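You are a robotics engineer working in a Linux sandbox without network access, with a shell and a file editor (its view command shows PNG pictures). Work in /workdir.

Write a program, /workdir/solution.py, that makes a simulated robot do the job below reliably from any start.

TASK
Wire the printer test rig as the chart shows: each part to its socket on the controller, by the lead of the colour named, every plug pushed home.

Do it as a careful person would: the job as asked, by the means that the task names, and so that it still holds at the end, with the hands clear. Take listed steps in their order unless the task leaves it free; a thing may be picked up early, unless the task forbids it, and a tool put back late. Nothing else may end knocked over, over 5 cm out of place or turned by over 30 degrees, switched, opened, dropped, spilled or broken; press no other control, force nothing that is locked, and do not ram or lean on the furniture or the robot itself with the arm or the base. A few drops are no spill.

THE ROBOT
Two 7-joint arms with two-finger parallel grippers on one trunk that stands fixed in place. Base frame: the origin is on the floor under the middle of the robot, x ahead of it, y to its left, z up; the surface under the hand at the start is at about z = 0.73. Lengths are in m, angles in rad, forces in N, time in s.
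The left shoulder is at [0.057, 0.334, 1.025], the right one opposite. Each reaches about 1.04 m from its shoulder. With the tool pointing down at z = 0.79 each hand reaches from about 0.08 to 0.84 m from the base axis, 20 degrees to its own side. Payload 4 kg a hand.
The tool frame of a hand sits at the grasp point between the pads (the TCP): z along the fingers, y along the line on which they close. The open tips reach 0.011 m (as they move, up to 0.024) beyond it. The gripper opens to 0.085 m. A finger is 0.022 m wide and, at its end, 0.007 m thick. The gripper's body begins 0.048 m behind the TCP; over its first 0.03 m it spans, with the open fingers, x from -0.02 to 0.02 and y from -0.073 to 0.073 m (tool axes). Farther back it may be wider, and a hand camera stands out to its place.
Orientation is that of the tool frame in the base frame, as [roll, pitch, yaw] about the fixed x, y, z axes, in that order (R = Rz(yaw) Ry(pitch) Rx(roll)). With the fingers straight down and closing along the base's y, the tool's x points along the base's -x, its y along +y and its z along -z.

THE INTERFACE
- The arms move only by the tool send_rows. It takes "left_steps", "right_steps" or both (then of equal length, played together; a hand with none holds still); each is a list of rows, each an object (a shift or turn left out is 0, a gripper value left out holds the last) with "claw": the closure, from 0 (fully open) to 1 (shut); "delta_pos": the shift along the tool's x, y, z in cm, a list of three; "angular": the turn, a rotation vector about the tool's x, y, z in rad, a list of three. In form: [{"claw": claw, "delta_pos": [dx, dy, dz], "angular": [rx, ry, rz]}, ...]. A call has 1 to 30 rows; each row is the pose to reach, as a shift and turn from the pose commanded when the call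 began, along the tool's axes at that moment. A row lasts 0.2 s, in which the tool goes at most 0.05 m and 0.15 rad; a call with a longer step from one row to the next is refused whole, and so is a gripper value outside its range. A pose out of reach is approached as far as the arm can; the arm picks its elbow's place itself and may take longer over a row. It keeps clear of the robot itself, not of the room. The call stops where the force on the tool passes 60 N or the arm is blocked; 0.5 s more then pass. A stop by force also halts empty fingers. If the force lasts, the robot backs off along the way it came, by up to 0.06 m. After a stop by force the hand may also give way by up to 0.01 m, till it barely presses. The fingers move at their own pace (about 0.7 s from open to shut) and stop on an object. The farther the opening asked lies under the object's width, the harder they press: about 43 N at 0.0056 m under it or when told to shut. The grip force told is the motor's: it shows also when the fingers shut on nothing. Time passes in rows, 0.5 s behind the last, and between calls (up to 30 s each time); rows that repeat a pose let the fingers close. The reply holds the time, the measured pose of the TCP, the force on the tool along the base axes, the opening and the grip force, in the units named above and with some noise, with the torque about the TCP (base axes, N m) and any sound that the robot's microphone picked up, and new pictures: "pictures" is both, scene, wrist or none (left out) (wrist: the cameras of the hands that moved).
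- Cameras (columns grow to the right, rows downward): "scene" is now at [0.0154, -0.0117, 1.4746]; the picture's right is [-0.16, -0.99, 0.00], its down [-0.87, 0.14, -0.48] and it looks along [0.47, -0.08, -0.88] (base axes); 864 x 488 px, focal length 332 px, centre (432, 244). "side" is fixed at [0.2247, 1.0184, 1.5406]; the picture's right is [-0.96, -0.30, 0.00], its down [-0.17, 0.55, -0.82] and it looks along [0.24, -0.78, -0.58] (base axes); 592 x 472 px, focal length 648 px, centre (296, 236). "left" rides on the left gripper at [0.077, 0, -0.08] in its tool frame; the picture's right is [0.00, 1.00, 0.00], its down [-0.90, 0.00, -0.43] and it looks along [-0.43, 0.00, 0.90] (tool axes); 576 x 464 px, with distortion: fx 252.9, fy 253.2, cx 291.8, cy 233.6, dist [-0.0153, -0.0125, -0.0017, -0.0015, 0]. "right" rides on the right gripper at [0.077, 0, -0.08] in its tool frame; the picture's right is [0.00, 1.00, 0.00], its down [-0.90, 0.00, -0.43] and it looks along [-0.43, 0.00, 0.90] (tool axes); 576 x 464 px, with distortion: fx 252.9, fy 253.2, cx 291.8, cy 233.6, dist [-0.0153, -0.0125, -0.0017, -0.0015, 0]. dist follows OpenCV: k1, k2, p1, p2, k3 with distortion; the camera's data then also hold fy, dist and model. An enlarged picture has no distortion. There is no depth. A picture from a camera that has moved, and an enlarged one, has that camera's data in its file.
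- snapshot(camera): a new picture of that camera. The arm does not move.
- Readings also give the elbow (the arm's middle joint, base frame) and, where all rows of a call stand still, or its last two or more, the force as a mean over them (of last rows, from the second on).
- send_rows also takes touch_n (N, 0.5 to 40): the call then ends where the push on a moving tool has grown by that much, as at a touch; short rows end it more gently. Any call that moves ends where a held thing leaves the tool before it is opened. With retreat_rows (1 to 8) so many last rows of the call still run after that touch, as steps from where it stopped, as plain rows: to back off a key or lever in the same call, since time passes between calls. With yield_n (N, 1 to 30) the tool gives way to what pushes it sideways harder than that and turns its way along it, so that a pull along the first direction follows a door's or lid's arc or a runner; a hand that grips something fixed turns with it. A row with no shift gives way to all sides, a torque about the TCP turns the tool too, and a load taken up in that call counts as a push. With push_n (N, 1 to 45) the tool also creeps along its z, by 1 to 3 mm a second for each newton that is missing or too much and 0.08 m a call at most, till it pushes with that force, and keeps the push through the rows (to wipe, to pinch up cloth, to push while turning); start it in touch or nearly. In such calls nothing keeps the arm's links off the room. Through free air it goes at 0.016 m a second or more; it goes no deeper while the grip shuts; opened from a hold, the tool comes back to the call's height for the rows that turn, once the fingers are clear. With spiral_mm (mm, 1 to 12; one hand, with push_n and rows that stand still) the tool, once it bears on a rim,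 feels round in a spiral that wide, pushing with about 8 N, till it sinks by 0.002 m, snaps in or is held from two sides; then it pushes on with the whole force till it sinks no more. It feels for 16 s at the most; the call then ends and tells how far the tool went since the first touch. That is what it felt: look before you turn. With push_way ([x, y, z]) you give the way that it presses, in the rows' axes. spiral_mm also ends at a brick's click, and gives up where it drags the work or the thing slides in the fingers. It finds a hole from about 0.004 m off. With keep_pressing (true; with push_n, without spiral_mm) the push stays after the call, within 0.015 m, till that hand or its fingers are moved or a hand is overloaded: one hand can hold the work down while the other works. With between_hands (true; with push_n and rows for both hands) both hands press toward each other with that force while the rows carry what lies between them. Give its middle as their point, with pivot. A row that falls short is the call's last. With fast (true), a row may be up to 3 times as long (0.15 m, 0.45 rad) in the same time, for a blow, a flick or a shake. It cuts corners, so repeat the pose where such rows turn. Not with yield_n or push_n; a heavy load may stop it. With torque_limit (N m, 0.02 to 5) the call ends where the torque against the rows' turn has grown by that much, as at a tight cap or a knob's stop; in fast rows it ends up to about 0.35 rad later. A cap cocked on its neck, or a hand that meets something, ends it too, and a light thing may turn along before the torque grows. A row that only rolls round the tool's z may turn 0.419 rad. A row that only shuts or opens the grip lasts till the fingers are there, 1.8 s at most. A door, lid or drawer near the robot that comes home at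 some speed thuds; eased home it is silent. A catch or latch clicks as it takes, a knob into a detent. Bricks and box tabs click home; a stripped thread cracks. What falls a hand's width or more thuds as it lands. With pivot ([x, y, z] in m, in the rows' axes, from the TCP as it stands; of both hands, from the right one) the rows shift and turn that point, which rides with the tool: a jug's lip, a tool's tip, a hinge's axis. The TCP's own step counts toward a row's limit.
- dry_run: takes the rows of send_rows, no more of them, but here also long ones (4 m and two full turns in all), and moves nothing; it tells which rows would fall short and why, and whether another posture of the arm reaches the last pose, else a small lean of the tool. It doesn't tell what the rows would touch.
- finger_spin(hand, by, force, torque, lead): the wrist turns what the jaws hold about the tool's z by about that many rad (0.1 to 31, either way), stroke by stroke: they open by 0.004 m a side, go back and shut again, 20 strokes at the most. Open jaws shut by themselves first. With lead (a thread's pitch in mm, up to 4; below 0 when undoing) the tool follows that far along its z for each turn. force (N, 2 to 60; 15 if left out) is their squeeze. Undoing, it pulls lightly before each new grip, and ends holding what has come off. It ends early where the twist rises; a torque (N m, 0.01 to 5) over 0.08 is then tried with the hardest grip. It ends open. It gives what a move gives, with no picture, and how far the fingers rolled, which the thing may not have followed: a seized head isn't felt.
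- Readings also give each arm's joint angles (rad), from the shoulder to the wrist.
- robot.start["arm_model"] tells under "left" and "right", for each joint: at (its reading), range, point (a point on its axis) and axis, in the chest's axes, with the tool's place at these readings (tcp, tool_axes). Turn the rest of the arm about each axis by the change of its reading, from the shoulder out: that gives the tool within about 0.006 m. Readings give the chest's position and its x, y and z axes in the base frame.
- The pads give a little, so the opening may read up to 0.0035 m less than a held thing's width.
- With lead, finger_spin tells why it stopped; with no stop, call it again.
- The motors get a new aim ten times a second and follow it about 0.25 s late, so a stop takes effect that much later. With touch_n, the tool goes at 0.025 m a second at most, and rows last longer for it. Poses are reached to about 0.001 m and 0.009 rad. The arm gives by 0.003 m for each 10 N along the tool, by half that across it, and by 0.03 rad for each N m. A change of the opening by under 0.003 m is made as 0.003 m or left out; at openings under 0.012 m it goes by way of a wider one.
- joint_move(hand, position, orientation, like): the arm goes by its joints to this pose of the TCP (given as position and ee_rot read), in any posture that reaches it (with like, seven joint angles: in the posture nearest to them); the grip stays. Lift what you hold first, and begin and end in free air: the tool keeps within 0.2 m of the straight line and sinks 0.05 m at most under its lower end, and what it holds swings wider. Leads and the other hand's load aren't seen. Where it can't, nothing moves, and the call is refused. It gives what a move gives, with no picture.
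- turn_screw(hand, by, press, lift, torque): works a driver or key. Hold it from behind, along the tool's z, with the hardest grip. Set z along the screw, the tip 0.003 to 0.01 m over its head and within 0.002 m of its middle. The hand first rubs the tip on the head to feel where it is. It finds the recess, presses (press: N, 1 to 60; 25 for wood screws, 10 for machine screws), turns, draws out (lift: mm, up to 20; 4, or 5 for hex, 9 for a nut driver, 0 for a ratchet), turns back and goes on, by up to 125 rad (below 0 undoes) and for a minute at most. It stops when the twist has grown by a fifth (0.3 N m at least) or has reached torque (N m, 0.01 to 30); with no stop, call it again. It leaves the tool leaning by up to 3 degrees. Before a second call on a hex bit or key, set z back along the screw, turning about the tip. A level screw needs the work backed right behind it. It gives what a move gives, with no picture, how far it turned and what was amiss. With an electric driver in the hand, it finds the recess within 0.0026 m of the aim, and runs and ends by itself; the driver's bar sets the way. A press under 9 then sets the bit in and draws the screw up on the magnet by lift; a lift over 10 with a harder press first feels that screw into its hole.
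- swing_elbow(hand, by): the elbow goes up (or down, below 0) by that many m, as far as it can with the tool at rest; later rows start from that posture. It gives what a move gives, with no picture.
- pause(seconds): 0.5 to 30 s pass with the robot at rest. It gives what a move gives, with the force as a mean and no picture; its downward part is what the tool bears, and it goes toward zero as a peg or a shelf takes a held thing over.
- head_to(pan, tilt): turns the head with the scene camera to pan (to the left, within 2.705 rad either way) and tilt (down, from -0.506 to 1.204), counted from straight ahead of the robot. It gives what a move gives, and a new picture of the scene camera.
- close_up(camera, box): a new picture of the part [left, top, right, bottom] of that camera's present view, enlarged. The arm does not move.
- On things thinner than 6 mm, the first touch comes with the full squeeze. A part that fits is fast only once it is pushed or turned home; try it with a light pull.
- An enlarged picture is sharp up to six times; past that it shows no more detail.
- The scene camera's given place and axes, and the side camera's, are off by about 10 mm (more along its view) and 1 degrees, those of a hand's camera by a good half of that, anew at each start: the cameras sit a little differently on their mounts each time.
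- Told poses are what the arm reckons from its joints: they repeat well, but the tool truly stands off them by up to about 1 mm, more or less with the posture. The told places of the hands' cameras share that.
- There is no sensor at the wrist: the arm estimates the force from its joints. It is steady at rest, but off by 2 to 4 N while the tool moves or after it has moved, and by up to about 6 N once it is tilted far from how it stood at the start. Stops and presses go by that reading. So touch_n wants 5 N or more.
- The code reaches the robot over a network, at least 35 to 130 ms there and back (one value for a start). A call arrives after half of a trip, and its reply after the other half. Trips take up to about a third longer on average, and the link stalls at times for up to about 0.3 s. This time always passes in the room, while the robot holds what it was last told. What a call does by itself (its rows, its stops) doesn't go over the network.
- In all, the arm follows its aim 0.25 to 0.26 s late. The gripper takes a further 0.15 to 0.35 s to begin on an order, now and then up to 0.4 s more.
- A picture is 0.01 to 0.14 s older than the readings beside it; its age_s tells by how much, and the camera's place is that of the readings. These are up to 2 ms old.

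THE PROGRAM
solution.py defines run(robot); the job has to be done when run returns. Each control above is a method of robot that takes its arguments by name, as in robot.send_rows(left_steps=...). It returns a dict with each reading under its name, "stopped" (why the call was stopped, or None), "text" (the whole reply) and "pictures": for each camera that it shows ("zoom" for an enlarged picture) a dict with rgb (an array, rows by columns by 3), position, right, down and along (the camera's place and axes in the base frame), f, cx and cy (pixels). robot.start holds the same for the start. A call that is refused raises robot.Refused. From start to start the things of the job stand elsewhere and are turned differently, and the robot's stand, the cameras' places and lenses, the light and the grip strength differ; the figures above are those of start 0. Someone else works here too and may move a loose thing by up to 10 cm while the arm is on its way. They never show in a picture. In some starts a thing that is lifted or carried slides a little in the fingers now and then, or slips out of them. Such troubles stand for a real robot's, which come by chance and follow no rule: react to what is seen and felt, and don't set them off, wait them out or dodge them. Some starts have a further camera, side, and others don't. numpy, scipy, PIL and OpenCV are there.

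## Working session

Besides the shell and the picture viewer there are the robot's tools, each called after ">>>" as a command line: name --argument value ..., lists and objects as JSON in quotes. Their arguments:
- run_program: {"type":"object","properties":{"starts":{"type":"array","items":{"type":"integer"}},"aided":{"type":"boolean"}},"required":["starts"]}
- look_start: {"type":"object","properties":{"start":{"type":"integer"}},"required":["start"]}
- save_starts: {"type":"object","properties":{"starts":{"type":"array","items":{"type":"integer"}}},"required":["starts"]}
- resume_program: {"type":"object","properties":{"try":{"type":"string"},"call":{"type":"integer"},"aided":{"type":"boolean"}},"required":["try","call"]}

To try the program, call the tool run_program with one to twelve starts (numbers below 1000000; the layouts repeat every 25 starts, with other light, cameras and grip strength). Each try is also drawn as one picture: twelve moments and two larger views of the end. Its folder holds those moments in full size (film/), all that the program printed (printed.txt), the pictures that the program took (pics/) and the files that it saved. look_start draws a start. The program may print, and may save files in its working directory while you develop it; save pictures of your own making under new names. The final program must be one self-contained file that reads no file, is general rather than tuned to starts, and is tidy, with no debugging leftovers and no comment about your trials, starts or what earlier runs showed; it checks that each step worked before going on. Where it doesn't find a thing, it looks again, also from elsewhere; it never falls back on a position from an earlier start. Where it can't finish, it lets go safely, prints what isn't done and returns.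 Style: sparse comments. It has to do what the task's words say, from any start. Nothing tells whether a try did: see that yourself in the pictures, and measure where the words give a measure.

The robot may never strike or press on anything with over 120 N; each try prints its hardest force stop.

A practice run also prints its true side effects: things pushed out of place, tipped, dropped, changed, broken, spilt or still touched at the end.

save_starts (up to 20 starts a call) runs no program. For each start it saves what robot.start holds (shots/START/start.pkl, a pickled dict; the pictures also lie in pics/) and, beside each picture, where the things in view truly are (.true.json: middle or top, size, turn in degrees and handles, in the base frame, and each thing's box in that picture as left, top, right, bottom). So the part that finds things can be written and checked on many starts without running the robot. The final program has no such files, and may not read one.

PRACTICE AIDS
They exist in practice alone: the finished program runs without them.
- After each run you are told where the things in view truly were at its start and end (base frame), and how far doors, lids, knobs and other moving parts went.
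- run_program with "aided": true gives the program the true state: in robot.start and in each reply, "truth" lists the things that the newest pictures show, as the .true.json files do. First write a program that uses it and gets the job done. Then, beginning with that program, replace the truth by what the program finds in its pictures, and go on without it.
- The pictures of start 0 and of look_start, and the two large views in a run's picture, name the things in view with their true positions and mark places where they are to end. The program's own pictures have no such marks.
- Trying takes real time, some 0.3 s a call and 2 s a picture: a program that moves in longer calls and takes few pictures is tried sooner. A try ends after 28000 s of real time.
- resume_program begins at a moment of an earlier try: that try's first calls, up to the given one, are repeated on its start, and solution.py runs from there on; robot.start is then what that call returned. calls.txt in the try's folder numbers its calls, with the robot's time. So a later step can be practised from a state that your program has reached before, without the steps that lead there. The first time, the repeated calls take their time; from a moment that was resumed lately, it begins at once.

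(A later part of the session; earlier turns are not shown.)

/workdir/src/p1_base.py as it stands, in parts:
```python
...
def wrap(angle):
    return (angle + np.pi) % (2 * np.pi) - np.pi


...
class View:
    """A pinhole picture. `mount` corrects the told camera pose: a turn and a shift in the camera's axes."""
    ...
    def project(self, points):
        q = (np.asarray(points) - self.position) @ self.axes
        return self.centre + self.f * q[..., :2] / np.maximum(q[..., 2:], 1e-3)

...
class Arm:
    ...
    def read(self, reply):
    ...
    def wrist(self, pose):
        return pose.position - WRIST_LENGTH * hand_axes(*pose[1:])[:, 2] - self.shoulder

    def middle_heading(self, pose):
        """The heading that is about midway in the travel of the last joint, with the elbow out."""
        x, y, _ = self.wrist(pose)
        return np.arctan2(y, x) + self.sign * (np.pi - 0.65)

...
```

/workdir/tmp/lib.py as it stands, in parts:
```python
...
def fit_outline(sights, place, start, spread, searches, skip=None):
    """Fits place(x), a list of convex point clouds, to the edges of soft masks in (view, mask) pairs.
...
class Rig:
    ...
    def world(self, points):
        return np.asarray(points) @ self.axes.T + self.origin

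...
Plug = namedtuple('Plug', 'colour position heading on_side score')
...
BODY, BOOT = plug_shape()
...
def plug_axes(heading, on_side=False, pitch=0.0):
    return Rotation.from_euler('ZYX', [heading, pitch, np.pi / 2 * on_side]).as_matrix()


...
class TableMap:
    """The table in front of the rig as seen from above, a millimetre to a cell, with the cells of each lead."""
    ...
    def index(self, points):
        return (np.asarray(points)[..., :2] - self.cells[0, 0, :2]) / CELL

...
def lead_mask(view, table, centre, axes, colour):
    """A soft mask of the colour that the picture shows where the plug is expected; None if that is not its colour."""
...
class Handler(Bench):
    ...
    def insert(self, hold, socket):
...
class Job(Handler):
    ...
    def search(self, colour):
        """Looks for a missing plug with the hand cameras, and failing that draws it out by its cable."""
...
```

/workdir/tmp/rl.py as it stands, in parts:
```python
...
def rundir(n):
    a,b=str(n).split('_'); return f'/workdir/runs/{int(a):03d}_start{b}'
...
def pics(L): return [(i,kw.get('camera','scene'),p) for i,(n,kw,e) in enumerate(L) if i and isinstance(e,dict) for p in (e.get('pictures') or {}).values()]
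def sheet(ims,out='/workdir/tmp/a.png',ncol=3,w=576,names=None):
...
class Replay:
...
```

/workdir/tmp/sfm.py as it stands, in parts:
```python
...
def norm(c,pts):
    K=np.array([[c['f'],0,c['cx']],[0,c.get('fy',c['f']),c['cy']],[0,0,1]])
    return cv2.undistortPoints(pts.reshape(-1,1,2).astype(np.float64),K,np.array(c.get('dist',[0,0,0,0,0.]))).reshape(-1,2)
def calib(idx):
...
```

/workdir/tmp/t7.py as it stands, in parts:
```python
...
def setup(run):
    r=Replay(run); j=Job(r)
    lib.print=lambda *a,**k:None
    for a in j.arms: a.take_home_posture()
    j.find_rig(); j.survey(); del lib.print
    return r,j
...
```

```bash
cd /workdir && cat src/p7_plan.py src/dev.py; cat tmp/build.sh tmp/lg.sh
```

```text
# ---------------------------------------------------------------- the job

SPOTS = grid(np.arange(-0.24, -0.069, 0.01), np.arange(-0.44, 0.441, 0.01), [HALF_BODY[2]])


def under_arc(colour, points):
    """How deep points lie inside the bow that this lead will make when it is plugged in; 0 outside."""
    left, right = (s.y for s in WIRING[colour])
    half, sag = (left - right) / 2, 0.48 * np.sqrt(CABLE ** 2 - (left - right) ** 2)
    across = np.abs(points[..., 1] - (left + right) / 2) / (half + 0.035)
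    back = np.maximum(-points[..., 0] - 0.034, 0) / (sag + 0.035)
    return np.maximum(1 - (across ** 3 + back ** 3) ** (1 / 3), 0)


def cheapest(cost, count=8):
    """The cheapest spots that lie well apart, as (cost, spot)."""
    cost, out = cost.copy(), []
    while len(out) < count and np.isfinite(cost.min()):
        out.append((cost.min(), SPOTS.reshape(-1, 3)[cost.argmin()]))
        cost[np.linalg.norm(SPOTS - out[-1][1], axis=-1) < 0.025] = np.inf
    return out


class Job(Handler):
    def __init__(self, robot):
        super().__init__(robot)
        self.map, self.loose, self.order, self.current = None, {}, (), None
        self.taken, self.failed = None, []

    def free_sockets(self, colour):
        return [s for s in WIRING[colour] if s not in self.seated]

    def loose_plugs(self, colour):
        """The lead's loose plugs, from its left to its right."""
        plugs = self.map.plugs[colour][:len(self.free_sockets(colour))]
        left = np.cross(UP, sum(direction(p.heading) for p in plugs) + direction(0))
        return sorted(plugs, key=lambda p: -p.position @ left)

    def ends(self, colour):
        return self.loose[colour] + [Plug(colour, seat(s), 0.0, False, 1.0) for s in WIRING[colour] if s in self.seated]

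    def partner(self, plug):
        return next((p for p in self.ends(plug.colour) if p is not plug), plug)

    def socket_for(self, plug):
        return self.free_sockets(plug.colour)[0 if plug is self.loose[plug.colour][0] else -1]

    def failures(self, plug):
        return sum(p.colour == plug.colour and np.linalg.norm(p.position - plug.position) < 0.025 for p in self.failed)

    def pinned_by(self, plug):
        """The plugged-in leads under whose cable this plug is caught."""
        return [c for c in WIRING if c != plug.colour and not self.free_sockets(c)
                and self.map.inside(c, plug.position) > -0.012 and self.map.lies_on(c, plug.colour)]

    def draw_out(self, colour, line, pinned=()):
        """Drags the plug at the start of this line of cable points into the open. Returns False if there is no place to pinch."""
        table = self.map
        room = ndimage.distance_transform_edt(~(table.foreign(colour) | ~table.seen)) * CELL
        for n in range(3, len(line) - 2):
            point, along = line[n], line[n + 2] - line[n - 2]
            free = room[tuple(table.index(point).astype(int))] > 0.022 and all(table.inside(c, point) < -0.015 for c in pinned)
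            if free and point[0] < -0.06:
                self.tug(point, np.arctan2(along[1], along[0]), min(0.008 * n + 0.04, 0.13) if pinned else 0.055)
                return True
        return False

    def move(self, plug, goal, socket=None):
        """Puts the plug into the socket, or lays it at the goal, unless it has to be freed first. Returns False if no arm can."""
        grip = self.choose_grip(plug, self.partner(plug), goal, socket)
        if grip is None:
            return False
        print(f'{plug.colour}: from {plug.position[:2].round(3)} to {socket.name if socket else goal[:2].round(3)} call {self.robot.n} order {"".join(c[0] for c in self.order)}')
        self.taken, pinned, tries = plug, self.pinned_by(plug), self.failures(plug)
        hemmed = pinned or self.map.room_beside(plug)[0].min() < 0.021
        if (tries % 2 == 0 if hemmed else tries % 3 == 2) and self.draw_out(plug.colour, self.map.trace(plug), pinned):
            self.failed.append(plug)
            return True
        hold = self.pick(grip, plug, self.partner(plug))
        if hold.plug.on_side and not WIRING[plug.colour][0].round:
            self.turn_flat(hold, plug)
        elif socket:
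            self.insert(hold, socket)
        else:
            self.lay(hold, goal)
        return True

    def turn_flat(self, hold, plug):
        cost = self.crowding(plug, 60) + np.linalg.norm(SPOTS - plug.position, axis=-1) + np.maximum(SPOTS[..., 0] + 0.11, 0) * 3
        cost[~self.allowed(plug, SPOTS)] = np.inf
        ways = (1, -1) if len(self.failed) % 2 else (-1, 1)
        self.failed.append(plug)
        if not any(self.roll_flat(hold, spot, way) for (_, spot), way in itertools.product(cheapest(cost), ways)):
            self.let_go(hold.grip.arm)
            raise Trouble(f'the {plug.colour} plug lies on its side')

    def allowed(self, plug, points, most=SPAN, least=0.04):
        """Where this plug may go without tautening its cable or crossing it."""
        partner = self.partner(plug)
        if is_seated(partner):
            side, least = np.sign(plug.position[1] - partner.position[1]), -0.03
        else:
            side = 1 if plug is self.loose[plug.colour][0] else -1
        return (span(points, partner) < most) & (side * (points[..., 1] - partner.position[1]) > least)

    def crowding(self, plug, wide=34):
        """A cost for each spot, for what lies on or near it."""
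        table = self.map
        cables = table.foreign(plug.colour) | ~table.seen
        plugs = sum((table.cover(p, (BODY, TIP, BOOT)) for ps in table.plugs.values() for p in ps if p is not plug), 0 * table.seen) > 0
        at, cost = tuple(np.moveaxis(np.round(table.index(SPOTS)).astype(int), -1, 0)), 0
        for cells, back, ahead, side, price in ((cables, 28, 28, 26, 1), (cables, 60, 36, wide, 0.03), (plugs, 45, 36, wide, 1), (plugs, 90, 45, wide + 14, 0.04)):
            hit = cv2.dilate(cells.astype(np.uint8), np.ones((back + ahead + 1, 2 * side + 1)), anchor=(side, back))
            cost = cost + price * hit[at]
        return cost

    def walk(self, colour, cost_of, urgent=()):
        """Lays one plug of the lead where `cost_of(plug, points)` falls the most. Returns whether it did."""
        options = []
        for plug in self.loose[colour]:
            now = cost_of(plug, plug.position) + 0.2 * any(plug is p for p in urgent)
            away = np.linalg.norm(SPOTS - plug.position, axis=-1)
            cost = cost_of(plug, SPOTS) + self.crowding(plug) + 0.1 * away
            cost[~self.allowed(plug, SPOTS) | (away < 0.02)] = np.inf
            options += [(then - now, plug, spot) for then, spot in cheapest(cost)]
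        options.sort(key=lambda option: option[0])
        return any(self.move(plug, spot) for change, plug, spot in options if change < -0.01)

    def way_left(self, plug, points):
        """How far the plug would be at these points from being ready for its socket."""
        socket, handy = self.socket_for(plug), np.zeros(np.shape(points)[:-1], bool)
        for arm, lean in itertools.product(self.arms, leans_at(socket)):
            reach = lambda p: np.linalg.norm(arm.wrist(Pose(self.rig.world(p) + 0.1 * UP, self.rig.heading, lean)), axis=-1)
            handy |= np.maximum(reach(points), reach(seat(socket) * [1, 1, 0])) < WRIST_REACH - 0.015
        return np.abs(points[..., 1] - socket.y) + 0.25 * np.abs(points[..., 0] + 0.09) + 0.06 * ~handy

    def choose_order(self):
        """The order of the leads in which the fewest plugs are covered, or passed over, by an earlier lead."""
        covered, clash = {}, {}
        for first, then in itertools.permutations(self.loose, 2):
            covered[first, then] = np.array([under_arc(first, p.position) > 0.05 for p in self.loose[then]], bool)
            ys = [p.position[1] for p in self.loose[first]] + [s.y for s in WIRING[first]]
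            passed = sum(min(ys) < p.position[1] < max(ys) for p in self.loose[then])
            tangled = self.map.traps(then, first) or (covered[first, then].any() and self.map.traps(first, then))
            clash[first, then] = passed * (0.5 if np.ptp(ys) > 2 * SPAN else 0.1) + 2 * tangled

        def cost(order):
            parked = sum(np.any([covered[c, then] for c in order[:n]], 0).sum() for n, then in enumerate(order))
            begun = sum(n * (c == self.current or len(self.free_sockets(c)) == 1) for n, c in enumerate(order))
            return parked + sum(clash[pair] for pair in itertools.combinations(order, 2)) + 100 * begun

        return min(itertools.permutations(self.loose), key=cost)

    def free_lead(self, colour):
        """Moves aside a loose lead that lies on this one."""
        ys = self.map.cells[self.map.leads[colour]][:, 1]
        for upper in self.loose:
            if upper != colour and self.map.traps(upper, colour):
                side = np.sign(self.map.cells[self.map.leads[upper]][:, 1].mean() - ys.mean())
                if self.walk(upper, lambda _, points: 3 * np.maximum(np.max(side * ys) + 0.04 - side * points[..., 1], 0)):
                    return True
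        return False

    def make_room(self, colour):
        """Moves a plug away from where this lead will lie, and out of the way of the other leads due before its own."""
        for n, other in enumerate(self.order[1:], 1):
            if any(under_arc(colour, p.position) > 0.05 for p in self.loose[other]) and not self.map.traps(colour, other):
                def cost(plug, points):
                    inside = np.max([under_arc(c, points) for c in self.order[:n]], 0)
                    return 0.2 * (under_arc(colour, points) > 0) + 0.1 * (inside > 0) + 0.6 * inside + 0.2 * np.abs(points[..., 1] - plug.position[1])

                if self.free_lead(other) or self.walk(other, cost):
                    return True
        return False

    def advance(self, colour):
        self.current = colour
        ready = [(plug, socket) for plug, socket in itertools.product(self.loose[colour], self.free_sockets(colour))
                 if is_seated(self.partner(plug)) or self.allowed(plug, seat(socket), SPAN + 0.03, 0.0)]
        ready.sort(key=lambda pair: abs(pair[0].position[1] - pair[1].y) + 0.1 * (pair[1] != self.socket_for(pair[0])))
        insert = lambda pairs: any(self.move(plug, seat(socket), socket) for plug, socket in pairs)
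        return (insert(pair for pair in ready if not self.map.propped(pair[0]))
                or self.walk(colour, self.way_left, [plug for plug, _ in ready]) or insert(ready))

    def search(self, colour):
        """Looks for a missing plug with the hand cameras, and failing that draws it out by its cable."""
        lines = [self.map.trace(plug) for plug in self.ends(colour)]
        places = [line[-1] for line in lines] + [np.array([-0.08, y, HALF_BODY[2]]) for y in (0.3, 0.1, -0.1, -0.3)]
        for n, place in enumerate(places):
            arm = self.hover([min(place[0], -0.06), place[1], 0.03], 0.0, 0.12, LEANS)
            for plug in self.map_around(arm, place, 0.13)[1].plugs[colour]:
                if all(np.linalg.norm(plug.position - p.position) > 0.025 for p in self.map.plugs[colour]):
                    self.map.plugs[colour].append(plug)
            self.park(arm)
            if len(self.map.plugs[colour]) >= len(self.free_sockets(colour)):
                return True
            if n < len(lines) and self.draw_out(colour, lines[n][::-1]):
                return False
        raise Trouble(f'a {colour} plug was not found')

    def inspect(self, colours):
        """Looks at each plug that these leads have in a socket, and pushes it home if it is not."""
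        plugged = [(s, c) for c in colours for s in WIRING[c] if s in self.seated]
        for socket, colour in sorted(plugged, key=lambda pair: pair[0].y):
            arm = self.hover(seat(socket) + [-0.01, 0, 0.02], 0.0, 0.055, leans_at(socket))
            self.secure(arm, socket, colour, self.map_around(arm, np.array([-0.06, socket.y, 0]), 0.06)[1].usual)

    def step(self):
        self.map, self.taken = self.overview(), None
        for colour in WIRING:
            if sum(p.score > 0.6 for p in self.map.plugs[colour]) > len(self.free_sockets(colour)):
                self.inspect([colour])
        self.loose = {colour: self.loose_plugs(colour) for colour in WIRING if self.free_sockets(colour)}
        print('ends', {c: [(*p.position[:2].round(3).tolist(), round(float(p.heading), 1)) for p in e] for c, e in self.loose.items()})
        self.order = self.choose_order()
        colour = self.order[0]
        if len(self.loose[colour]) < len(self.free_sockets(colour)):
            if not self.search(colour):
                return
            self.loose[colour] = self.loose_plugs(colour)
        if not (self.free_lead(colour) or self.make_room(colour) or self.advance(colour)):
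            raise Trouble(f'no move was found for the {colour} lead')

    def wire(self):
        for arm in self.arms:
            arm.take_home_posture()
        self.find_rig()
        self.survey()
        troubles = 0
        for _ in range(32):
            try:
                if len(self.seated) == len(SOCKETS):
                    self.inspect(WIRING)
                    break
                self.step()
            except Trouble as trouble:
                troubles += 1
                self.failed += [self.taken] if self.taken else []
                print('TROUBLE', trouble, 'call', self.robot.n)
                if troubles > 4:
                    break
        self.overview()
        print('seated', len(self.seated), 'troubles', troubles, 'moves', _)


def run(robot):
    Job(robot).wire()

# ---- development harness
import pickle as _pk, traceback as _tb
class _Proxy:
    def __init__(s, r):
        s._r = r; s.start = r.start; s.Refused = r.Refused; s.n = 0
        s._f = open('log.pkl', 'wb'); s._put('start', {}, r.start)
    def _put(s, name, kw, d):
        e = dict(d) if isinstance(d, dict) else d
        if isinstance(e, dict) and e.get('pictures'):
            e['pictures'] = {k: {a: b for a, b in v.items() if a != 'rgb'} for k, v in e['pictures'].items()}
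        _pk.dump((name, kw, e), s._f); s._f.flush()
    def __getattr__(s, name):
        def call(**kw):
            s.n += 1
            try:
                d = getattr(s._r, name)(**kw)
            except s.Refused as x:
                s._put(name, kw, 'REFUSED ' + str(x)); print('#', s.n, name, 'REFUSED', x); raise
            s._put(name, kw, d)
            if name not in ('close_up', 'dry_run'):
                t = [l for l in d['text'].split('\n') if not l.startswith(('left_', 'right_', 'chest', 'head', 'time_s', 'left joints', 'right joints'))]
                if t: print('   #', s.n, name, ' | '.join(t)[:300])
            return d
        return call
_run = run
def run(robot):
    global PROXY
    PROXY = _Proxy(robot)
    import sys
    out = sys.stdout; sys.stdout = open('out.txt', 'w', buffering=1)
    try:
        _run(PROXY)
    except Exception:
        print(_tb.format_exc())
    finally:
        sys.stdout.close(); sys.stdout = out
    print(open('out.txt').read().strip().split('\n')[-1][:200])
#!/bin/bash
# build.sh extra... : library parts + extra + harness -> solution.py ; library alone -> tmp/lib.py
cd /workdir; cat src/p[0-9]*.py > tmp/lib.py; cat tmp/lib.py "$@" src/dev.py > solution.py
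#!/bin/bash
# lg.sh run [pattern] [width]
d=$(python3 -c "a,b='$1'.split('_');print(f'/workdir/runs/{int(a):03d}_start{b}')")
grep -E "${2:-: from|press|TROUBLE|tug|Trace|Error|stopped}" $d/out.txt | sed -e 's/; the commanded pose.*//' -e 's/the force on the tool changed by as much as was asked/TOUCH/' | cut -c1-${3:-250}
```

```bash
cd /workdir && tmp/lg.sh 15_1 ': from|TROUBLE|tug|pick|short|reach' 200; echo; tmp/lg.sh 15_9 ': from|TROUBLE|tug|short|reach' 200; cat tmp/rl.py tmp/t7.py tmp/t8.py
```

```text
orange: from [-0.07   0.247] to [-0.21  0.25] call 42 order rgbpyo
  pick orange [-0.069  0.249] h -0.06 side False score 0.93 room [0.06 0.06] [0.06 0.06] right lean -0.3 twist 0.00
orange: from [-0.136  0.174] to [-0.19  0.18] call 60 order rgbpyo
TROUBLE the orange lead has moved call 62
orange: from [-0.136  0.174] to [-0.19  0.18] call 66 order rgbpyo
TROUBLE the orange lead has moved call 68
orange: from [-0.136  0.174] to [-0.19  0.18] call 72 order rgbpyo
  tug [-0.18   0.166  0.007] -2.86 0.055 0.0028 [-0.0005  0.0006 -0.0003]
   # 79 send_rows right hand out of reach, approached as far as the arm can: row 3 (row 3: joint 7 at its end (1 is at the shoulder); short by 0.019 m and 0.0 rad)
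   # 82 send_rows right hand out of reach, approached as far as the arm can: row 1 (row 1: joint 7 at its end (1 is at the shoulder); short by 0.019 m and 0.0 rad)
   # 83 send_rows right hand out of reach, approached as far as the arm can: row 1 (row 1: joint 7 at its end (1 is at the shoulder); short by 0.014 m and 0.0 rad)
TROUBLE the right arm stopped: out of reach call 83
red: from [-0.094  0.046] to controller X call 89 order rbpyog
  pick red [-0.093  0.046] h 0.63 side False score 0.95 room [0.06 0.06] [0.06 0.06] right lean -0.1 twist 0.00
red: from [-0.137  0.108] to [-0.09  0.22] call 124 order rbpyog
  pick red [-0.137  0.108] h 0.78 side False score 0.95 room [0.058 0.06 ] [0.058 0.06 ] right lean -0.2 twist 0.00
red: from [-0.096  0.217] to X motor call 142 order rbpyog
  pick red [-0.094  0.218] h 0.83 side False score 0.95 room [0.057 0.06 ] [0.06 0.06] right lean 0.0 twist 0.00
green: from [-0.142  0.286] to [-0.24  0.19] call 178 order bpyog
  pick green [-0.141  0.287] h -0.64 side False score 0.94 room [0.06  0.039] [0.06  0.052] right lean -0.45 twist 0.00
blue: from [-0.098 -0.045] to controller FAN call 197 order bpyog
  pick blue [-0.099 -0.045] h -0.31 side False score 0.94 room [0.06 0.06] [0.06 0.06] left lean -0.1 twist 0.00
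blue: from [-0.116 -0.106] to [-0.17  0.07] call 234 order bpyog
  pick blue [-0.115 -0.106] h -1.13 side False score 0.94 room [0.06 0.06] [0.06 0.06] left lean -0.45 twist 0.00
blue: from [-0.122 -0.011] to [-0.17  0.1 ] call 252 order bpyog
  pick blue [-0.119 -0.011] h -0.67 side False score 0.91 room [0.06 0.06] [0.06 0.06] right lean -0.45 twist 0.20
blue: from [-0.136  0.023] to [-0.17  0.12] call 270 order bpgyo
  pick blue [-0.133  0.023] h -0.50 side False score 0.86 room [0.06 0.06] [0.051 0.06 ] right lean -0.45 twist 0.00
blue: from [-0.141  0.069] to [-0.17  0.12] call 288 order bpgyo
  pick blue [-0.134  0.069] h -0.10 side False score 0.66 room [0.06 0.06] [0.021 0.06 ] right lean -0.3 twist 0.00
blue: from [-0.16   0.102] to [-0.08  0.31] call 306 order bpgyo
  pick blue [-0.154  0.101] h 0.12 side False score 0.58 room [0.06 0.06] [0.06 0.06] right lean -0.3 twist 0.00
blue: from [-0.127  0.226] to fan call 324 order bpgyo
  pick blue [-0.118  0.23 ] h 1.26 side False score 0.46 room [0.06 0.06] [0.016 0.017] right lean 0.0 twist 0.00
TROUBLE the blue plug was not made out call 328
blue: from [-0.127  0.226] to fan call 332 order bpgyo
  pick blue [-0.118  0.23 ] h 1.27 side False score 0.46 room [0.06 0.06] [0.016 0.017] right lean 0.0 twist 0.00
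TROUBLE the blue plug was not made out call 336

orange: from [-0.105  0.222] to [-0.19  0.2 ] call 42 order rgbpyo
orange: from [-0.12   0.146] to [-0.21  0.14] call 60 order rgbpyo
red: from [-0.122  0.024] to controller X call 78 order rgbpyo
red: from [-0.122  0.109] to [-0.09  0.22] call 117 order rgbpyo
red: from [-0.088  0.216] to X motor call 135 order rgbpyo
green: from [-0.162  0.268] to Y motor call 170 order gbpyo
green: from [-0.147  0.339] to controller Y call 204 order gbpyo
blue: from [-0.094 -0.028] to controller FAN call 237 order bpyo
blue: from [-0.095 -0.094] to [-0.16  0.06] call 274 order bpyo
blue: from [-0.101  0.01 ] to [-0.19  0.08] call 292 order bpyo
blue: from [-0.188  0.076] to [-0.21  0.08] call 312 order bpyo
blue: from [-0.212  0.078] to [-0.19  0.08] call 330 order bpyo
blue: from [-0.197  0.079] to [-0.22  0.07] call 348 order bpyo
blue: from [-0.22  0.06] to [-0.19  0.07] call 366 order bpyo
   # 369 send_rows left hand out of reach, approached as far as the arm can: row 3 (row 3: joint 7 at its end (1 is at the shoulder); short by 0.017 m and 0.087 rad)
TROUBLE the blue plug was not made out call 370
   # 371 send_rows left hand out of reach, approached as far as the arm can: row 1 (row 1: joint 7 at its end (1 is at the shoulder); short by 0.005 m and 0.0 rad)
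   # 372 send_rows left hand out of reach, approached as far as the arm can: row 1 (row 1: joint 7 at its end (1 is at the shoulder); short by 0.016 m and 0.0 rad)
TROUBLE the left arm stopped: out of reach call 372
blue: from [-0.22  0.06] to [-0.19  0.07] call 379 order bpyo
TROUBLE no arm reaches a place on the table call 379
blue: from [-0.22  0.06] to [-0.19  0.07] call 382 order bpyo
   # 385 send_rows left hand out of reach, approached as far as the arm can: row 3 (row 3: joint 7 at its end (1 is at the shoulder); short by 0.018 m and 0.087 rad)
TROUBLE the blue plug was not made out call 386
blue: from [-0.22  0.06] to [-0.19  0.07] call 393 order bpyo
   # 396 send_rows left hand out of reach, approached as far as the arm can: row 3 (row 3: joint 7 at its end (1 is at the shoulder); short by 0.017 m and 0.087 rad)
TROUBLE the blue plug was not made out call 397
import pickle,glob,cv2,numpy as np,os
def rundir(n):
    a,b=str(n).split('_'); return f'/workdir/runs/{int(a):03d}_start{b}'
class Lazy(dict):
    def get(s,k,d=None): return s[k] if k=='rgb' or k in s else d
    def __missing__(s,k):
        if k=='rgb': return np.ascontiguousarray(cv2.imread(s['file'])[...,::-1])
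        raise KeyError(k)
def load(n):
    d=rundir(n); out=[]; f=open(d+'/log.pkl','rb')
    while True:
        try: out.append(pickle.load(f))
        except EOFError: break
    files=sorted(glob.glob(d+'/pics/*.png'),key=lambda x:(int(os.path.basename(x).split('_')[0]),x))
    by={}
    for x in files: by.setdefault(os.path.basename(x).split('_',1)[1][:-4],[]).append(x)
    for i,(name,kw,e) in enumerate(out):
        if isinstance(e,dict) and e.get('pictures'):
            for k in e['pictures']:
                e['pictures'][k]=Lazy(e['pictures'][k],file=by[k].pop(0) if by.get(k) else None)
    return out
def pics(L): return [(i,kw.get('camera','scene'),p) for i,(n,kw,e) in enumerate(L) if i and isinstance(e,dict) for p in (e.get('pictures') or {}).values()]
def sheet(ims,out='/workdir/tmp/a.png',ncol=3,w=576,names=None):
    o=[]
    for k,im in enumerate(ims):
        if im.ndim==2: im=np.dstack([im]*3)
        if im.dtype!=np.uint8: im=np.clip(im*255,0,255).astype(np.uint8)
        h=int(im.shape[0]*w/im.shape[1]); im=cv2.resize(np.ascontiguousarray(im[...,::-1]),(w,h),interpolation=cv2.INTER_AREA if w<im.shape[1] else cv2.INTER_LINEAR)
        if names: cv2.putText(im,str(names[k]),(4,14),0,0.5,(0,0,255),1)
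        o.append(im)
    H=max(i.shape[0] for i in o)
    o=[np.pad(i,((0,H-i.shape[0]),(0,0),(0,0))) for i in o]
    while len(o)%ncol: o.append(np.zeros_like(o[0]))
    cv2.imwrite(out,np.vstack([np.hstack(o[i:i+ncol]) for i in range(0,len(o),ncol)]))
class Done(BaseException): pass
class Replay:
    class Refused(Exception): pass
    def __init__(s,n): s.L=load(n); s.start=s.L[0][2]; s.n=0
    def __getattr__(s,name):
        def call(**kw):
            s.n+=1
            if s.n>=len(s.L) or s.L[s.n][0]!=name: raise Done(f'{s.n} {name}')
            e=s.L[s.n][2]
            if isinstance(e,str): raise s.Refused(e)
            return e
        return call
if __name__=='__main__':
    import sys
    L=load(sys.argv[1]); P={i:p for i,c,p in pics(L)}
    if len(sys.argv)==2: print([(i,c) for i,c,p in pics(L)])
    else:
        idx=[]
        for a in sys.argv[4:]:
            if '-' in a: lo,hi=map(int,a.split('-')); idx+=[i for i in P if lo<=i<=hi]
            else: idx.append(int(a))
        sheet([P[i]['rgb'] for i in idx],ncol=int(sys.argv[2]),w=int(sys.argv[3]),names=idx)
import sys,time; sys.path.insert(0,'/workdir/tmp')
from rl import *; from lib import *
import lib
def setup(run):
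    r=Replay(run); j=Job(r)
    lib.print=lambda *a,**k:None
    for a in j.arms: a.take_home_posture()
    j.find_rig(); j.survey(); del lib.print
    return r,j
if __name__=='__main__':
  for run in sys.argv[1:]:
    r,j=setup(run); m=j.overview(); L=r.L
    ims=[]
    for i,c,p in pics(L):
        if c in('left','right') and L[i-2][0]=='send_rows' and 'claw' in L[i-2][1][c+'_steps'][0] and 'angular' in L[i-1][1].get(c+'_steps',[{}])[0] and i>45:
            arm=j.arms[c=='right']; v=View(p,arm.mount); y=j.rig.local(L[i-1][2][c+'_position'])[1]
            s=min(SOCKETS,key=lambda s:abs(s.y-y)); col=[k for k in WIRING if s in WIRING[k]][0]
            lib.white_of=lambda v: np.median(balanced_cast,0)
            hov=[q for k,cc,q in pics(L) if cc==c and k<i][-4]
            balanced_cast=restored(hov['rgb']).reshape(-1,3)
            g=gap_at(v,j.rig,s,col); print(run,s.name,g and np.round(np.array(g)*[1000,1000,1],2)); ims.append(v.rgb)
    if len(ims)>5: sheet(ims,ncol=6,w=300)
import sys; sys.path.insert(0,'/workdir/tmp')
from t7 import *; from t3 import draw
def maps(run,idx,seated):
    r,j=setup(run); P={i:p for i,c,p in pics(r.L)}
    j.seated={s for s in SOCKETS if s.name in seated}
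    j.map=TableMap([View(P[idx]),View(P[idx+1])],j.rig_as_seen,(-0.38,0),(-0.58,0.58),j.seated)
    j.loose={c:j.loose_plugs(c) for c in WIRING if j.free_sockets(c)}
    return j
if __name__=='__main__':
  ims=[]
  names=lambda *cs:[s.name for c in cs for s in WIRING[c]]
  for run,idx,seated in (('12_0',433,names('red','green','purple','yellow')),('14_5',208,names('red','blue')),('14_5',143,names('red')),('13_0',211,names('blue')+['Z motor']),('14_9',140,['X motor'])):
    j=maps(run,idx,seated); m=j.map
    im,lab=draw(m,[p for c in j.loose for p in j.loose[c]]); im=np.ascontiguousarray(im[::-1,::-1])
    for c in j.loose:
        for p in j.ends(c):
            for q in m.trace(p): cv2.circle(im,tuple(m.index(q)[::-1].astype(int).tolist()),1,(255,255,255),-1)
    print(run,[(a,b) for a in WIRING for b in WIRING if a!=b and m.traps(a,b)],[(p.colour,j.pinned_by(p),bool(m.propped(p))) for c in j.loose for p in j.loose[c] if j.pinned_by(p) or m.propped(p)],j.choose_order())
    ims.append(im[::-1,::-1])
  sheet(ims,ncol=2,w=960)
```

```bash
cd /workdir && cat > tmp/t9.py <<'E'
import sys; sys.path.insert(0,'/workdir/tmp')
from rl import *; from lib import *
import matplotlib; matplotlib.use('Agg')
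E
python3 -c "import matplotlib" 2>&1; cat > tmp/t9.py <<'E'
import sys; sys.path.insert(0,'/workdir/tmp')
from rl import *; from lib import *
for run in sys.argv[1:]:
    r=Replay(run); arms={s:Arm(r,s) for s in('left','right')}
    if run==sys.argv[1]:
        for s in arms: print(s,[j['range'] for j in r.start['arm_model'][s]['joints']] if 'joints' in r.start['arm_model'][s] else r.start['arm_model'][s])
    out=[]
    for i,(n,kw,e) in enumerate(r.L):
        if n=='send_rows' and isinstance(e,dict):
            s='left' if 'left_steps' in kw else 'right'; a=arms[s]; a.read(e)
            if abs(a.joints[6])>2.2: out.append((s[0],i,round(float(wrap(a.heading-a.middle_heading(a.pose))),2),round(a.joints[6],2),round(float(a.pose.lean),2),round(float(np.linalg.norm(a.wrist(a.pose))),3)))
    print(run,out[::4])
E
python3 tmp/t9.py 15_9 15_1 15_8 | sed 's/np.float64//g' | cut -c1-2500
```

```text
Traceback (most recent call last):
  File "<string>", line 1, in <module>
    import matplotlib
ModuleNotFoundError: No module named 'matplotlib'
left {'at': [0.00017, 0.25115, -0.54053, 1.43885, 0.12933, 1.4865, 2.60421], 'range': [[-3.05433, 3.05433], [-2.19911, 2.19911], [-3.05433, 3.05433], [0.03491, 2.53073], [-3.05433, 3.05433], [-2.04204, 2.04204], [-3.05433, 3.05433]], 'point': [[0.06, 0.33, -0.1284], [0.06, 0.3354, 0.0], [0.1123, 0.3417, 0.2038], [0.1614, 0.3363, 0.4084], [0.3366, 0.2245, 0.3917], [0.4272, 0.1703, 0.3829], [0.4272, 0.1702, 0.2154]], 'axis': [[0.0, 0.0, -1.0], [0.0001, 1.0, 0.0], [0.2485, 0.0, 0.9686], [0.4985, 0.8574, -0.1279], [0.856, -0.5102, -0.0837], [0.512, 0.859, 0.0006], [0.0007, 0.0003, -1.0]], 'slides': [False, False, False, False, False, False, False], 'tcp': [0.4273, 0.1702, 0.0734], 'tool_axes': [[-1.0, 0.0001, -0.0007], [0.0001, 1.0, 0.0003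], [0.0007, 0.0003, -1.0]]}
right {'at': [-0.35692, 0.33214, -1.02905, 1.49121, 0.28431, 1.47725, 2.46702], 'range': [[-3.05433, 3.05433], [-2.19911, 2.19911], [-3.05433, 3.05433], [0.03491, 2.53073], [-3.05433, 3.05433], [-2.04204, 2.04204], [-3.05433, 3.05433]], 'point': [[0.06, -0.33, -0.1284], [0.0581, -0.335, 0.0], [0.1202, -0.365, 0.1989], [0.1808, -0.3841, 0.3995], [0.3392, -0.2497, 0.3821], [0.4215, -0.1837, 0.3723], [0.4216, -0.1834, 0.2048]], 'axis': [[0.0, 0.0, 1.0], [0.3494, 0.937, 0.0], [-0.3055, 0.114, -0.9453], [-0.5788, 0.7661, 0.2794], [-0.778, -0.6214, 0.0924], [-0.6241, 0.7813, 0.0001], [-0.0008, -0.0007, 1.0]], 'slides': [False, False, False, False, False, False, False], 'tcp': [0.4217, -0.1833, 0.0628], 'tool_axes': [[-1.0, 0.0006, -0.0008], [0.0006, 1.0, 0.0007], [0.0008, 0.0007, -1.0]]}
15_9 [('l', 1, -2.07, (2.6), 0.0, 0.557), ('l', 371, -2.83, (3.06), 0.5, 0.693), ('l', 394, -2.6, (2.77), 0.5, 0.658)]
15_1 [('l', 1, 3.09, (-2.4), 0.0, 0.497), ('r', 76, 2.51, (2.88), 0.2, 0.702), ('r', 80, 2.5, (3.04), 0.2, 0.735)]
15_8 [('l', 1, -2.03, (2.41), 0.0, 0.561), ('l', 21, -2.26, (2.48), 0.0, 0.623), ('l', 61, -2.27, (2.36), -0.0, 0.559), ('l', 67, -2.31, (2.32), 0.0, 0.544), ('r', 91, 2.06, (2.33), 0.0, 0.666), ('r', 95, 2.07, (2.35), 0.0, 0.669), ('r', 99, 2.07, (2.37), -0.0, 0.674), ('r', 103, 2.08, (2.38), -0.0, 0.68), ('l', 121, -2.21, (2.39), -0.01, 0.618), ('l', 126, -2.21, (2.42), -0.01, 0.633), ('l', 130, -2.21, (2.43), -0.0, 0.637), ('l', 134, -2.22, (2.44), -0.01, 0.64), ('l', 138, -2.22, (2.46), -0.01, 0.645), ('r', 147, 2.27, (2.26), -0.0, 0.508), ('r', 153, 2.31, (2.21), 0.0, 0.494), ('r', 158, 2.3, (2.22), 0.01, 0.501), ('r', 198, 2.47, (2.48), -0.01, 0.561), ('r', 203, 2.48, (2.47), -0.01, 0.557), ('l', 219, -2.58, (2.78), 0.3, 0.669), ('l',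 240, -2.3, (2.21), 0.3, 0.541), ('r', 251, 2.5, (2.37), 0.01, 0.481), ('r', 256, 2.47, (2.58), 0.0, 0.594), ('r', 261, 2.48, (2.62), 0.0, 0.609), ('r', 265, 2.48, (2.63), 0.0, 0.614), ('r', 269, 2.48, (2.64), -0.0, 0.62), ('r', 308, 2.1, (2.33), -0.0, 0.643), ('r', 331, -3.1, (-2.34), 0.2, 0.566), ('r', 335, -3.1, (-2.34), 0.2, 0.568), ('r', 352, 2.76, (3.03), -0.01, 0.678)]
```

```bash
cd /workdir && cat > tmp/t10.py <<'E'
import sys,re; sys.path.insert(0,'/workdir/tmp')
from t7 import *
def picks(run):
    r,j=setup(run); L=r.L; P=pics(L); call=None
    for line in open(rundir(run)+'/out.txt'):
        m=re.search(r': from .* call (\d+)',line)
        if m: call=int(m[1])
        m=re.match(r'  pick (\w+) \[\s*(\S+)\s+(\S+)\s*\] h (\S+) side (\w+) score (\S+)',line)
        if m:
            (i0,c,p0),(i1,_,p1)=[q for q in P if q[0]>call and q[1]!='scene'][:2]
            arm=j.arms[c=='right']
            plug=Plug(m[1],np.array([float(m[2]),float(m[3]),0.007]),float(m[4]),m[5]=='True',float(m[6]))
            v0,v1=View(p0,arm.mount),View(p1,arm.mount); x,y,_=plug.position
            near=TableMap([v0],j.rig,(x-0.11,min(x+0.11,0)),(y-0.11,y+0.11),())
            yield j,i1,plug,v0,v1,near.table[tuple(near.index(plug.position).astype(int))],near
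def free(views,rig,table,plug,z=0.007,roll=0.0):
    sights=[(v,lead_mask(v,table,rig.world(plug.position),plug_axes(rig.heading+plug.heading),plug.colour)) for v in views]
    sights=[s for s in sights if s[1] is not None]
    place=lambda x:[rig.world(p@Rotation.from_euler('ZYX',x[3:]).as_matrix().T+x[:3]) for p in (BODY,BOOT)]
    x,share=fit_outline(sights,place,[*plug.position[:2],z,plug.heading,0,roll],[0.02,0.01,0.02,0.4,0.5,0.6],[0.008,0.008,0.006,0.006,0.004,0.004,0.003,0.003,0.002,0.002,0.002])
    return x,share,place(x)
if __name__=='__main__':
  ims=[];names=[]
  for run in sys.argv[1:]:
    for j,i,plug,v0,v1,table,near in picks(run):
        a=max((free([v1],j.rig,table,plug,roll=r) for r in (0,1.57)),key=lambda f:f[1]); b=max((free([v0,v1],j.rig,table,plug,roll=r) for r in (0,1.57)),key=lambda f:f[1])
        f=lambda q:f'z {q[0][2]*1000:5.1f} p {q[0][4]:5.2f} r {q[0][5]:5.2f} s {q[1]:.2f}'
        print(run,i,plug.colour[:3],plug.score,'|',f(a),'|',f(b))
        if plug.score<0.87:
            im=v1.rgb.copy()
            for part in b[2]: cv2.polylines(im,[cv2.convexHull(v1.project(part).astype(np.int32))],True,(255,255,255),1)
            ims.append(im); names.append(f'{run} {i}')
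  sheet(ims,ncol=5,w=360,names=names)
E
tmp/build.sh; python3 tmp/t10.py 15_9 15_1 15_8
```

```text
15_9 46 ora 0.91 | z   9.8 p -0.04 r  0.00 s 0.94 | z   8.1 p  0.05 r  0.02 s 0.85
15_9 64 ora 0.91 | z   9.1 p -0.02 r -0.00 s 0.94 | z   9.2 p  0.10 r  0.02 s 0.84
15_9 82 red 0.93 | z   8.4 p  0.05 r  0.00 s 0.95 | z   8.8 p  0.02 r -0.00 s 0.90
15_9 121 red 0.94 | z   8.2 p  0.04 r -0.00 s 0.95 | z   9.1 p  0.02 r -0.00 s 0.88
15_9 139 red 0.93 | z   8.5 p -0.04 r -0.01 s 0.93 | z   8.8 p -0.03 r -0.00 s 0.86
15_9 174 gre 0.94 | z   7.7 p  0.03 r -0.00 s 0.95 | z   7.2 p  0.02 r  0.01 s 0.90
15_9 208 gre 0.94 | z   7.3 p -0.04 r -0.00 s 0.94 | z   7.5 p -0.03 r -0.00 s 0.89
15_9 241 blu 0.94 | z   7.8 p  0.01 r -0.01 s 0.95 | z   8.1 p  0.03 r  0.00 s 0.92
15_9 278 blu 0.94 | z   7.9 p  0.02 r  0.00 s 0.95 | z   9.1 p  0.03 r  0.01 s 0.89
15_9 296 blu 0.89 | z   9.7 p  0.06 r  0.00 s 0.94 | z   9.5 p  0.13 r  0.01 s 0.89
15_9 316 blu 0.8 | z  11.4 p  0.14 r  0.07 s 0.91 | z   9.4 p  0.25 r -0.06 s 0.84
15_9 334 blu 0.73 | z  14.8 p -0.19 r  1.24 s 0.81 | z  11.2 p  0.16 r -0.14 s 0.75
15_9 352 blu 0.52 | z  11.7 p -0.17 r  1.04 s 0.75 | z  11.3 p  0.09 r -0.24 s 0.74
15_9 370 blu 0.39 | z  14.0 p  0.42 r  0.20 s 0.90 | z  14.5 p  0.44 r  0.22 s 0.85
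15_9 386 blu 0.4 | z  14.0 p  0.43 r  0.20 s 0.90 | z  15.2 p  0.42 r  0.21 s 0.82
15_9 397 blu 0.4 | z  14.0 p  0.42 r  0.20 s 0.89 | z  14.1 p  0.46 r  0.23 s 0.85
15_1 46 ora 0.93 | z   8.5 p  0.02 r -0.00 s 0.95 | z   7.2 p  0.07 r  0.03 s 0.79
15_1 93 red 0.95 | z   7.0 p  0.01 r -0.01 s 0.95 | z   6.7 p -0.03 r -0.00 s 0.89
15_1 128 red 0.95 | z   7.0 p  0.03 r -0.01 s 0.95 | z   6.3 p -0.01 r -0.01 s 0.90
15_1 146 red 0.95 | z   7.1 p -0.02 r -0.01 s 0.94 | z   6.8 p -0.08 r -0.01 s 0.86
15_1 183 gre 0.94 | z   6.6 p  0.00 r  0.01 s 0.94 | z   6.9 p  0.02 r -0.02 s 0.90
15_1 201 blu 0.94 | z   7.9 p  0.04 r  0.00 s 0.95 | z   6.7 p -0.03 r  0.01 s 0.83
15_1 238 blu 0.94 | z   7.1 p  0.01 r  0.01 s 0.94 | z   7.5 p  0.05 r -0.00 s 0.89
15_1 256 blu 0.91 | z   8.5 p  0.09 r  0.01 s 0.94 | z   7.9 p  0.14 r -0.01 s 0.90
15_1 274 blu 0.86 | z   9.8 p  0.13 r  0.04 s 0.94 | z   9.0 p  0.20 r  0.03 s 0.90
15_1 292 blu 0.66 | z  10.4 p  0.20 r  0.18 s 0.94 | z   9.9 p  0.20 r  0.20 s 0.92
15_1 310 blu 0.58 | z  10.9 p  0.18 r  0.26 s 0.94 | z  10.1 p  0.17 r  0.29 s 0.92
15_1 328 blu 0.46 | z  12.6 p  0.28 r  1.17 s 0.82 | z  14.5 p  0.31 r  1.17 s 0.82
15_1 336 blu 0.46 | z  13.2 p  0.28 r  1.17 s 0.83 | z  14.4 p  0.29 r  1.16 s 0.79
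15_8 46 ora 0.94 | z   7.9 p -0.03 r -0.00 s 0.95 | z   8.6 p  0.01 r  0.00 s 0.85
15_8 64 ora 0.94 | z   7.9 p -0.03 r -0.00 s 0.95 | z   8.2 p  0.01 r  0.01 s 0.88
15_8 82 red 0.95 | z   7.7 p -0.02 r -0.00 s 0.95 | z   8.2 p  0.00 r  0.00 s 0.92
15_8 114 red 0.95 | z   7.5 p -0.01 r  0.00 s 0.95 | z   7.9 p  0.01 r -0.00 s 0.92
15_8 150 pur 0.95 | z   7.3 p -0.02 r -0.00 s 0.95 | z   7.9 p -0.01 r -0.00 s 0.94
15_8 168 blu 0.95 | z   7.2 p  0.00 r -0.00 s 0.95 | z   7.7 p -0.00 r -0.00 s 0.93
15_8 199 pur 0.95 | z   7.8 p  0.01 r -0.00 s 0.96 | z   8.5 p  0.02 r -0.01 s 0.90
15_8 218 blu 0.95 | z   7.0 p -0.03 r -0.00 s 0.94 | z   8.2 p -0.01 r  0.01 s 0.89
15_8 249 pur 0.95 | z   7.3 p -0.02 r -0.00 s 0.95 | z   7.3 p -0.00 r -0.00 s 0.91
15_8 280 pur 0.95 | z   7.0 p -0.03 r  0.00 s 0.95 | z   7.6 p -0.00 r -0.00 s 0.88
15_8 303 pur 0.38 | z  34.1 p  0.02 r -0.10 s 0.52 | z  32.5 p -0.08 r -0.62 s 0.81
15_8 316 pur 0.38 | z  32.7 p -0.12 r -0.62 s 0.93 | z  33.1 p -0.07 r -0.63 s 0.85
```

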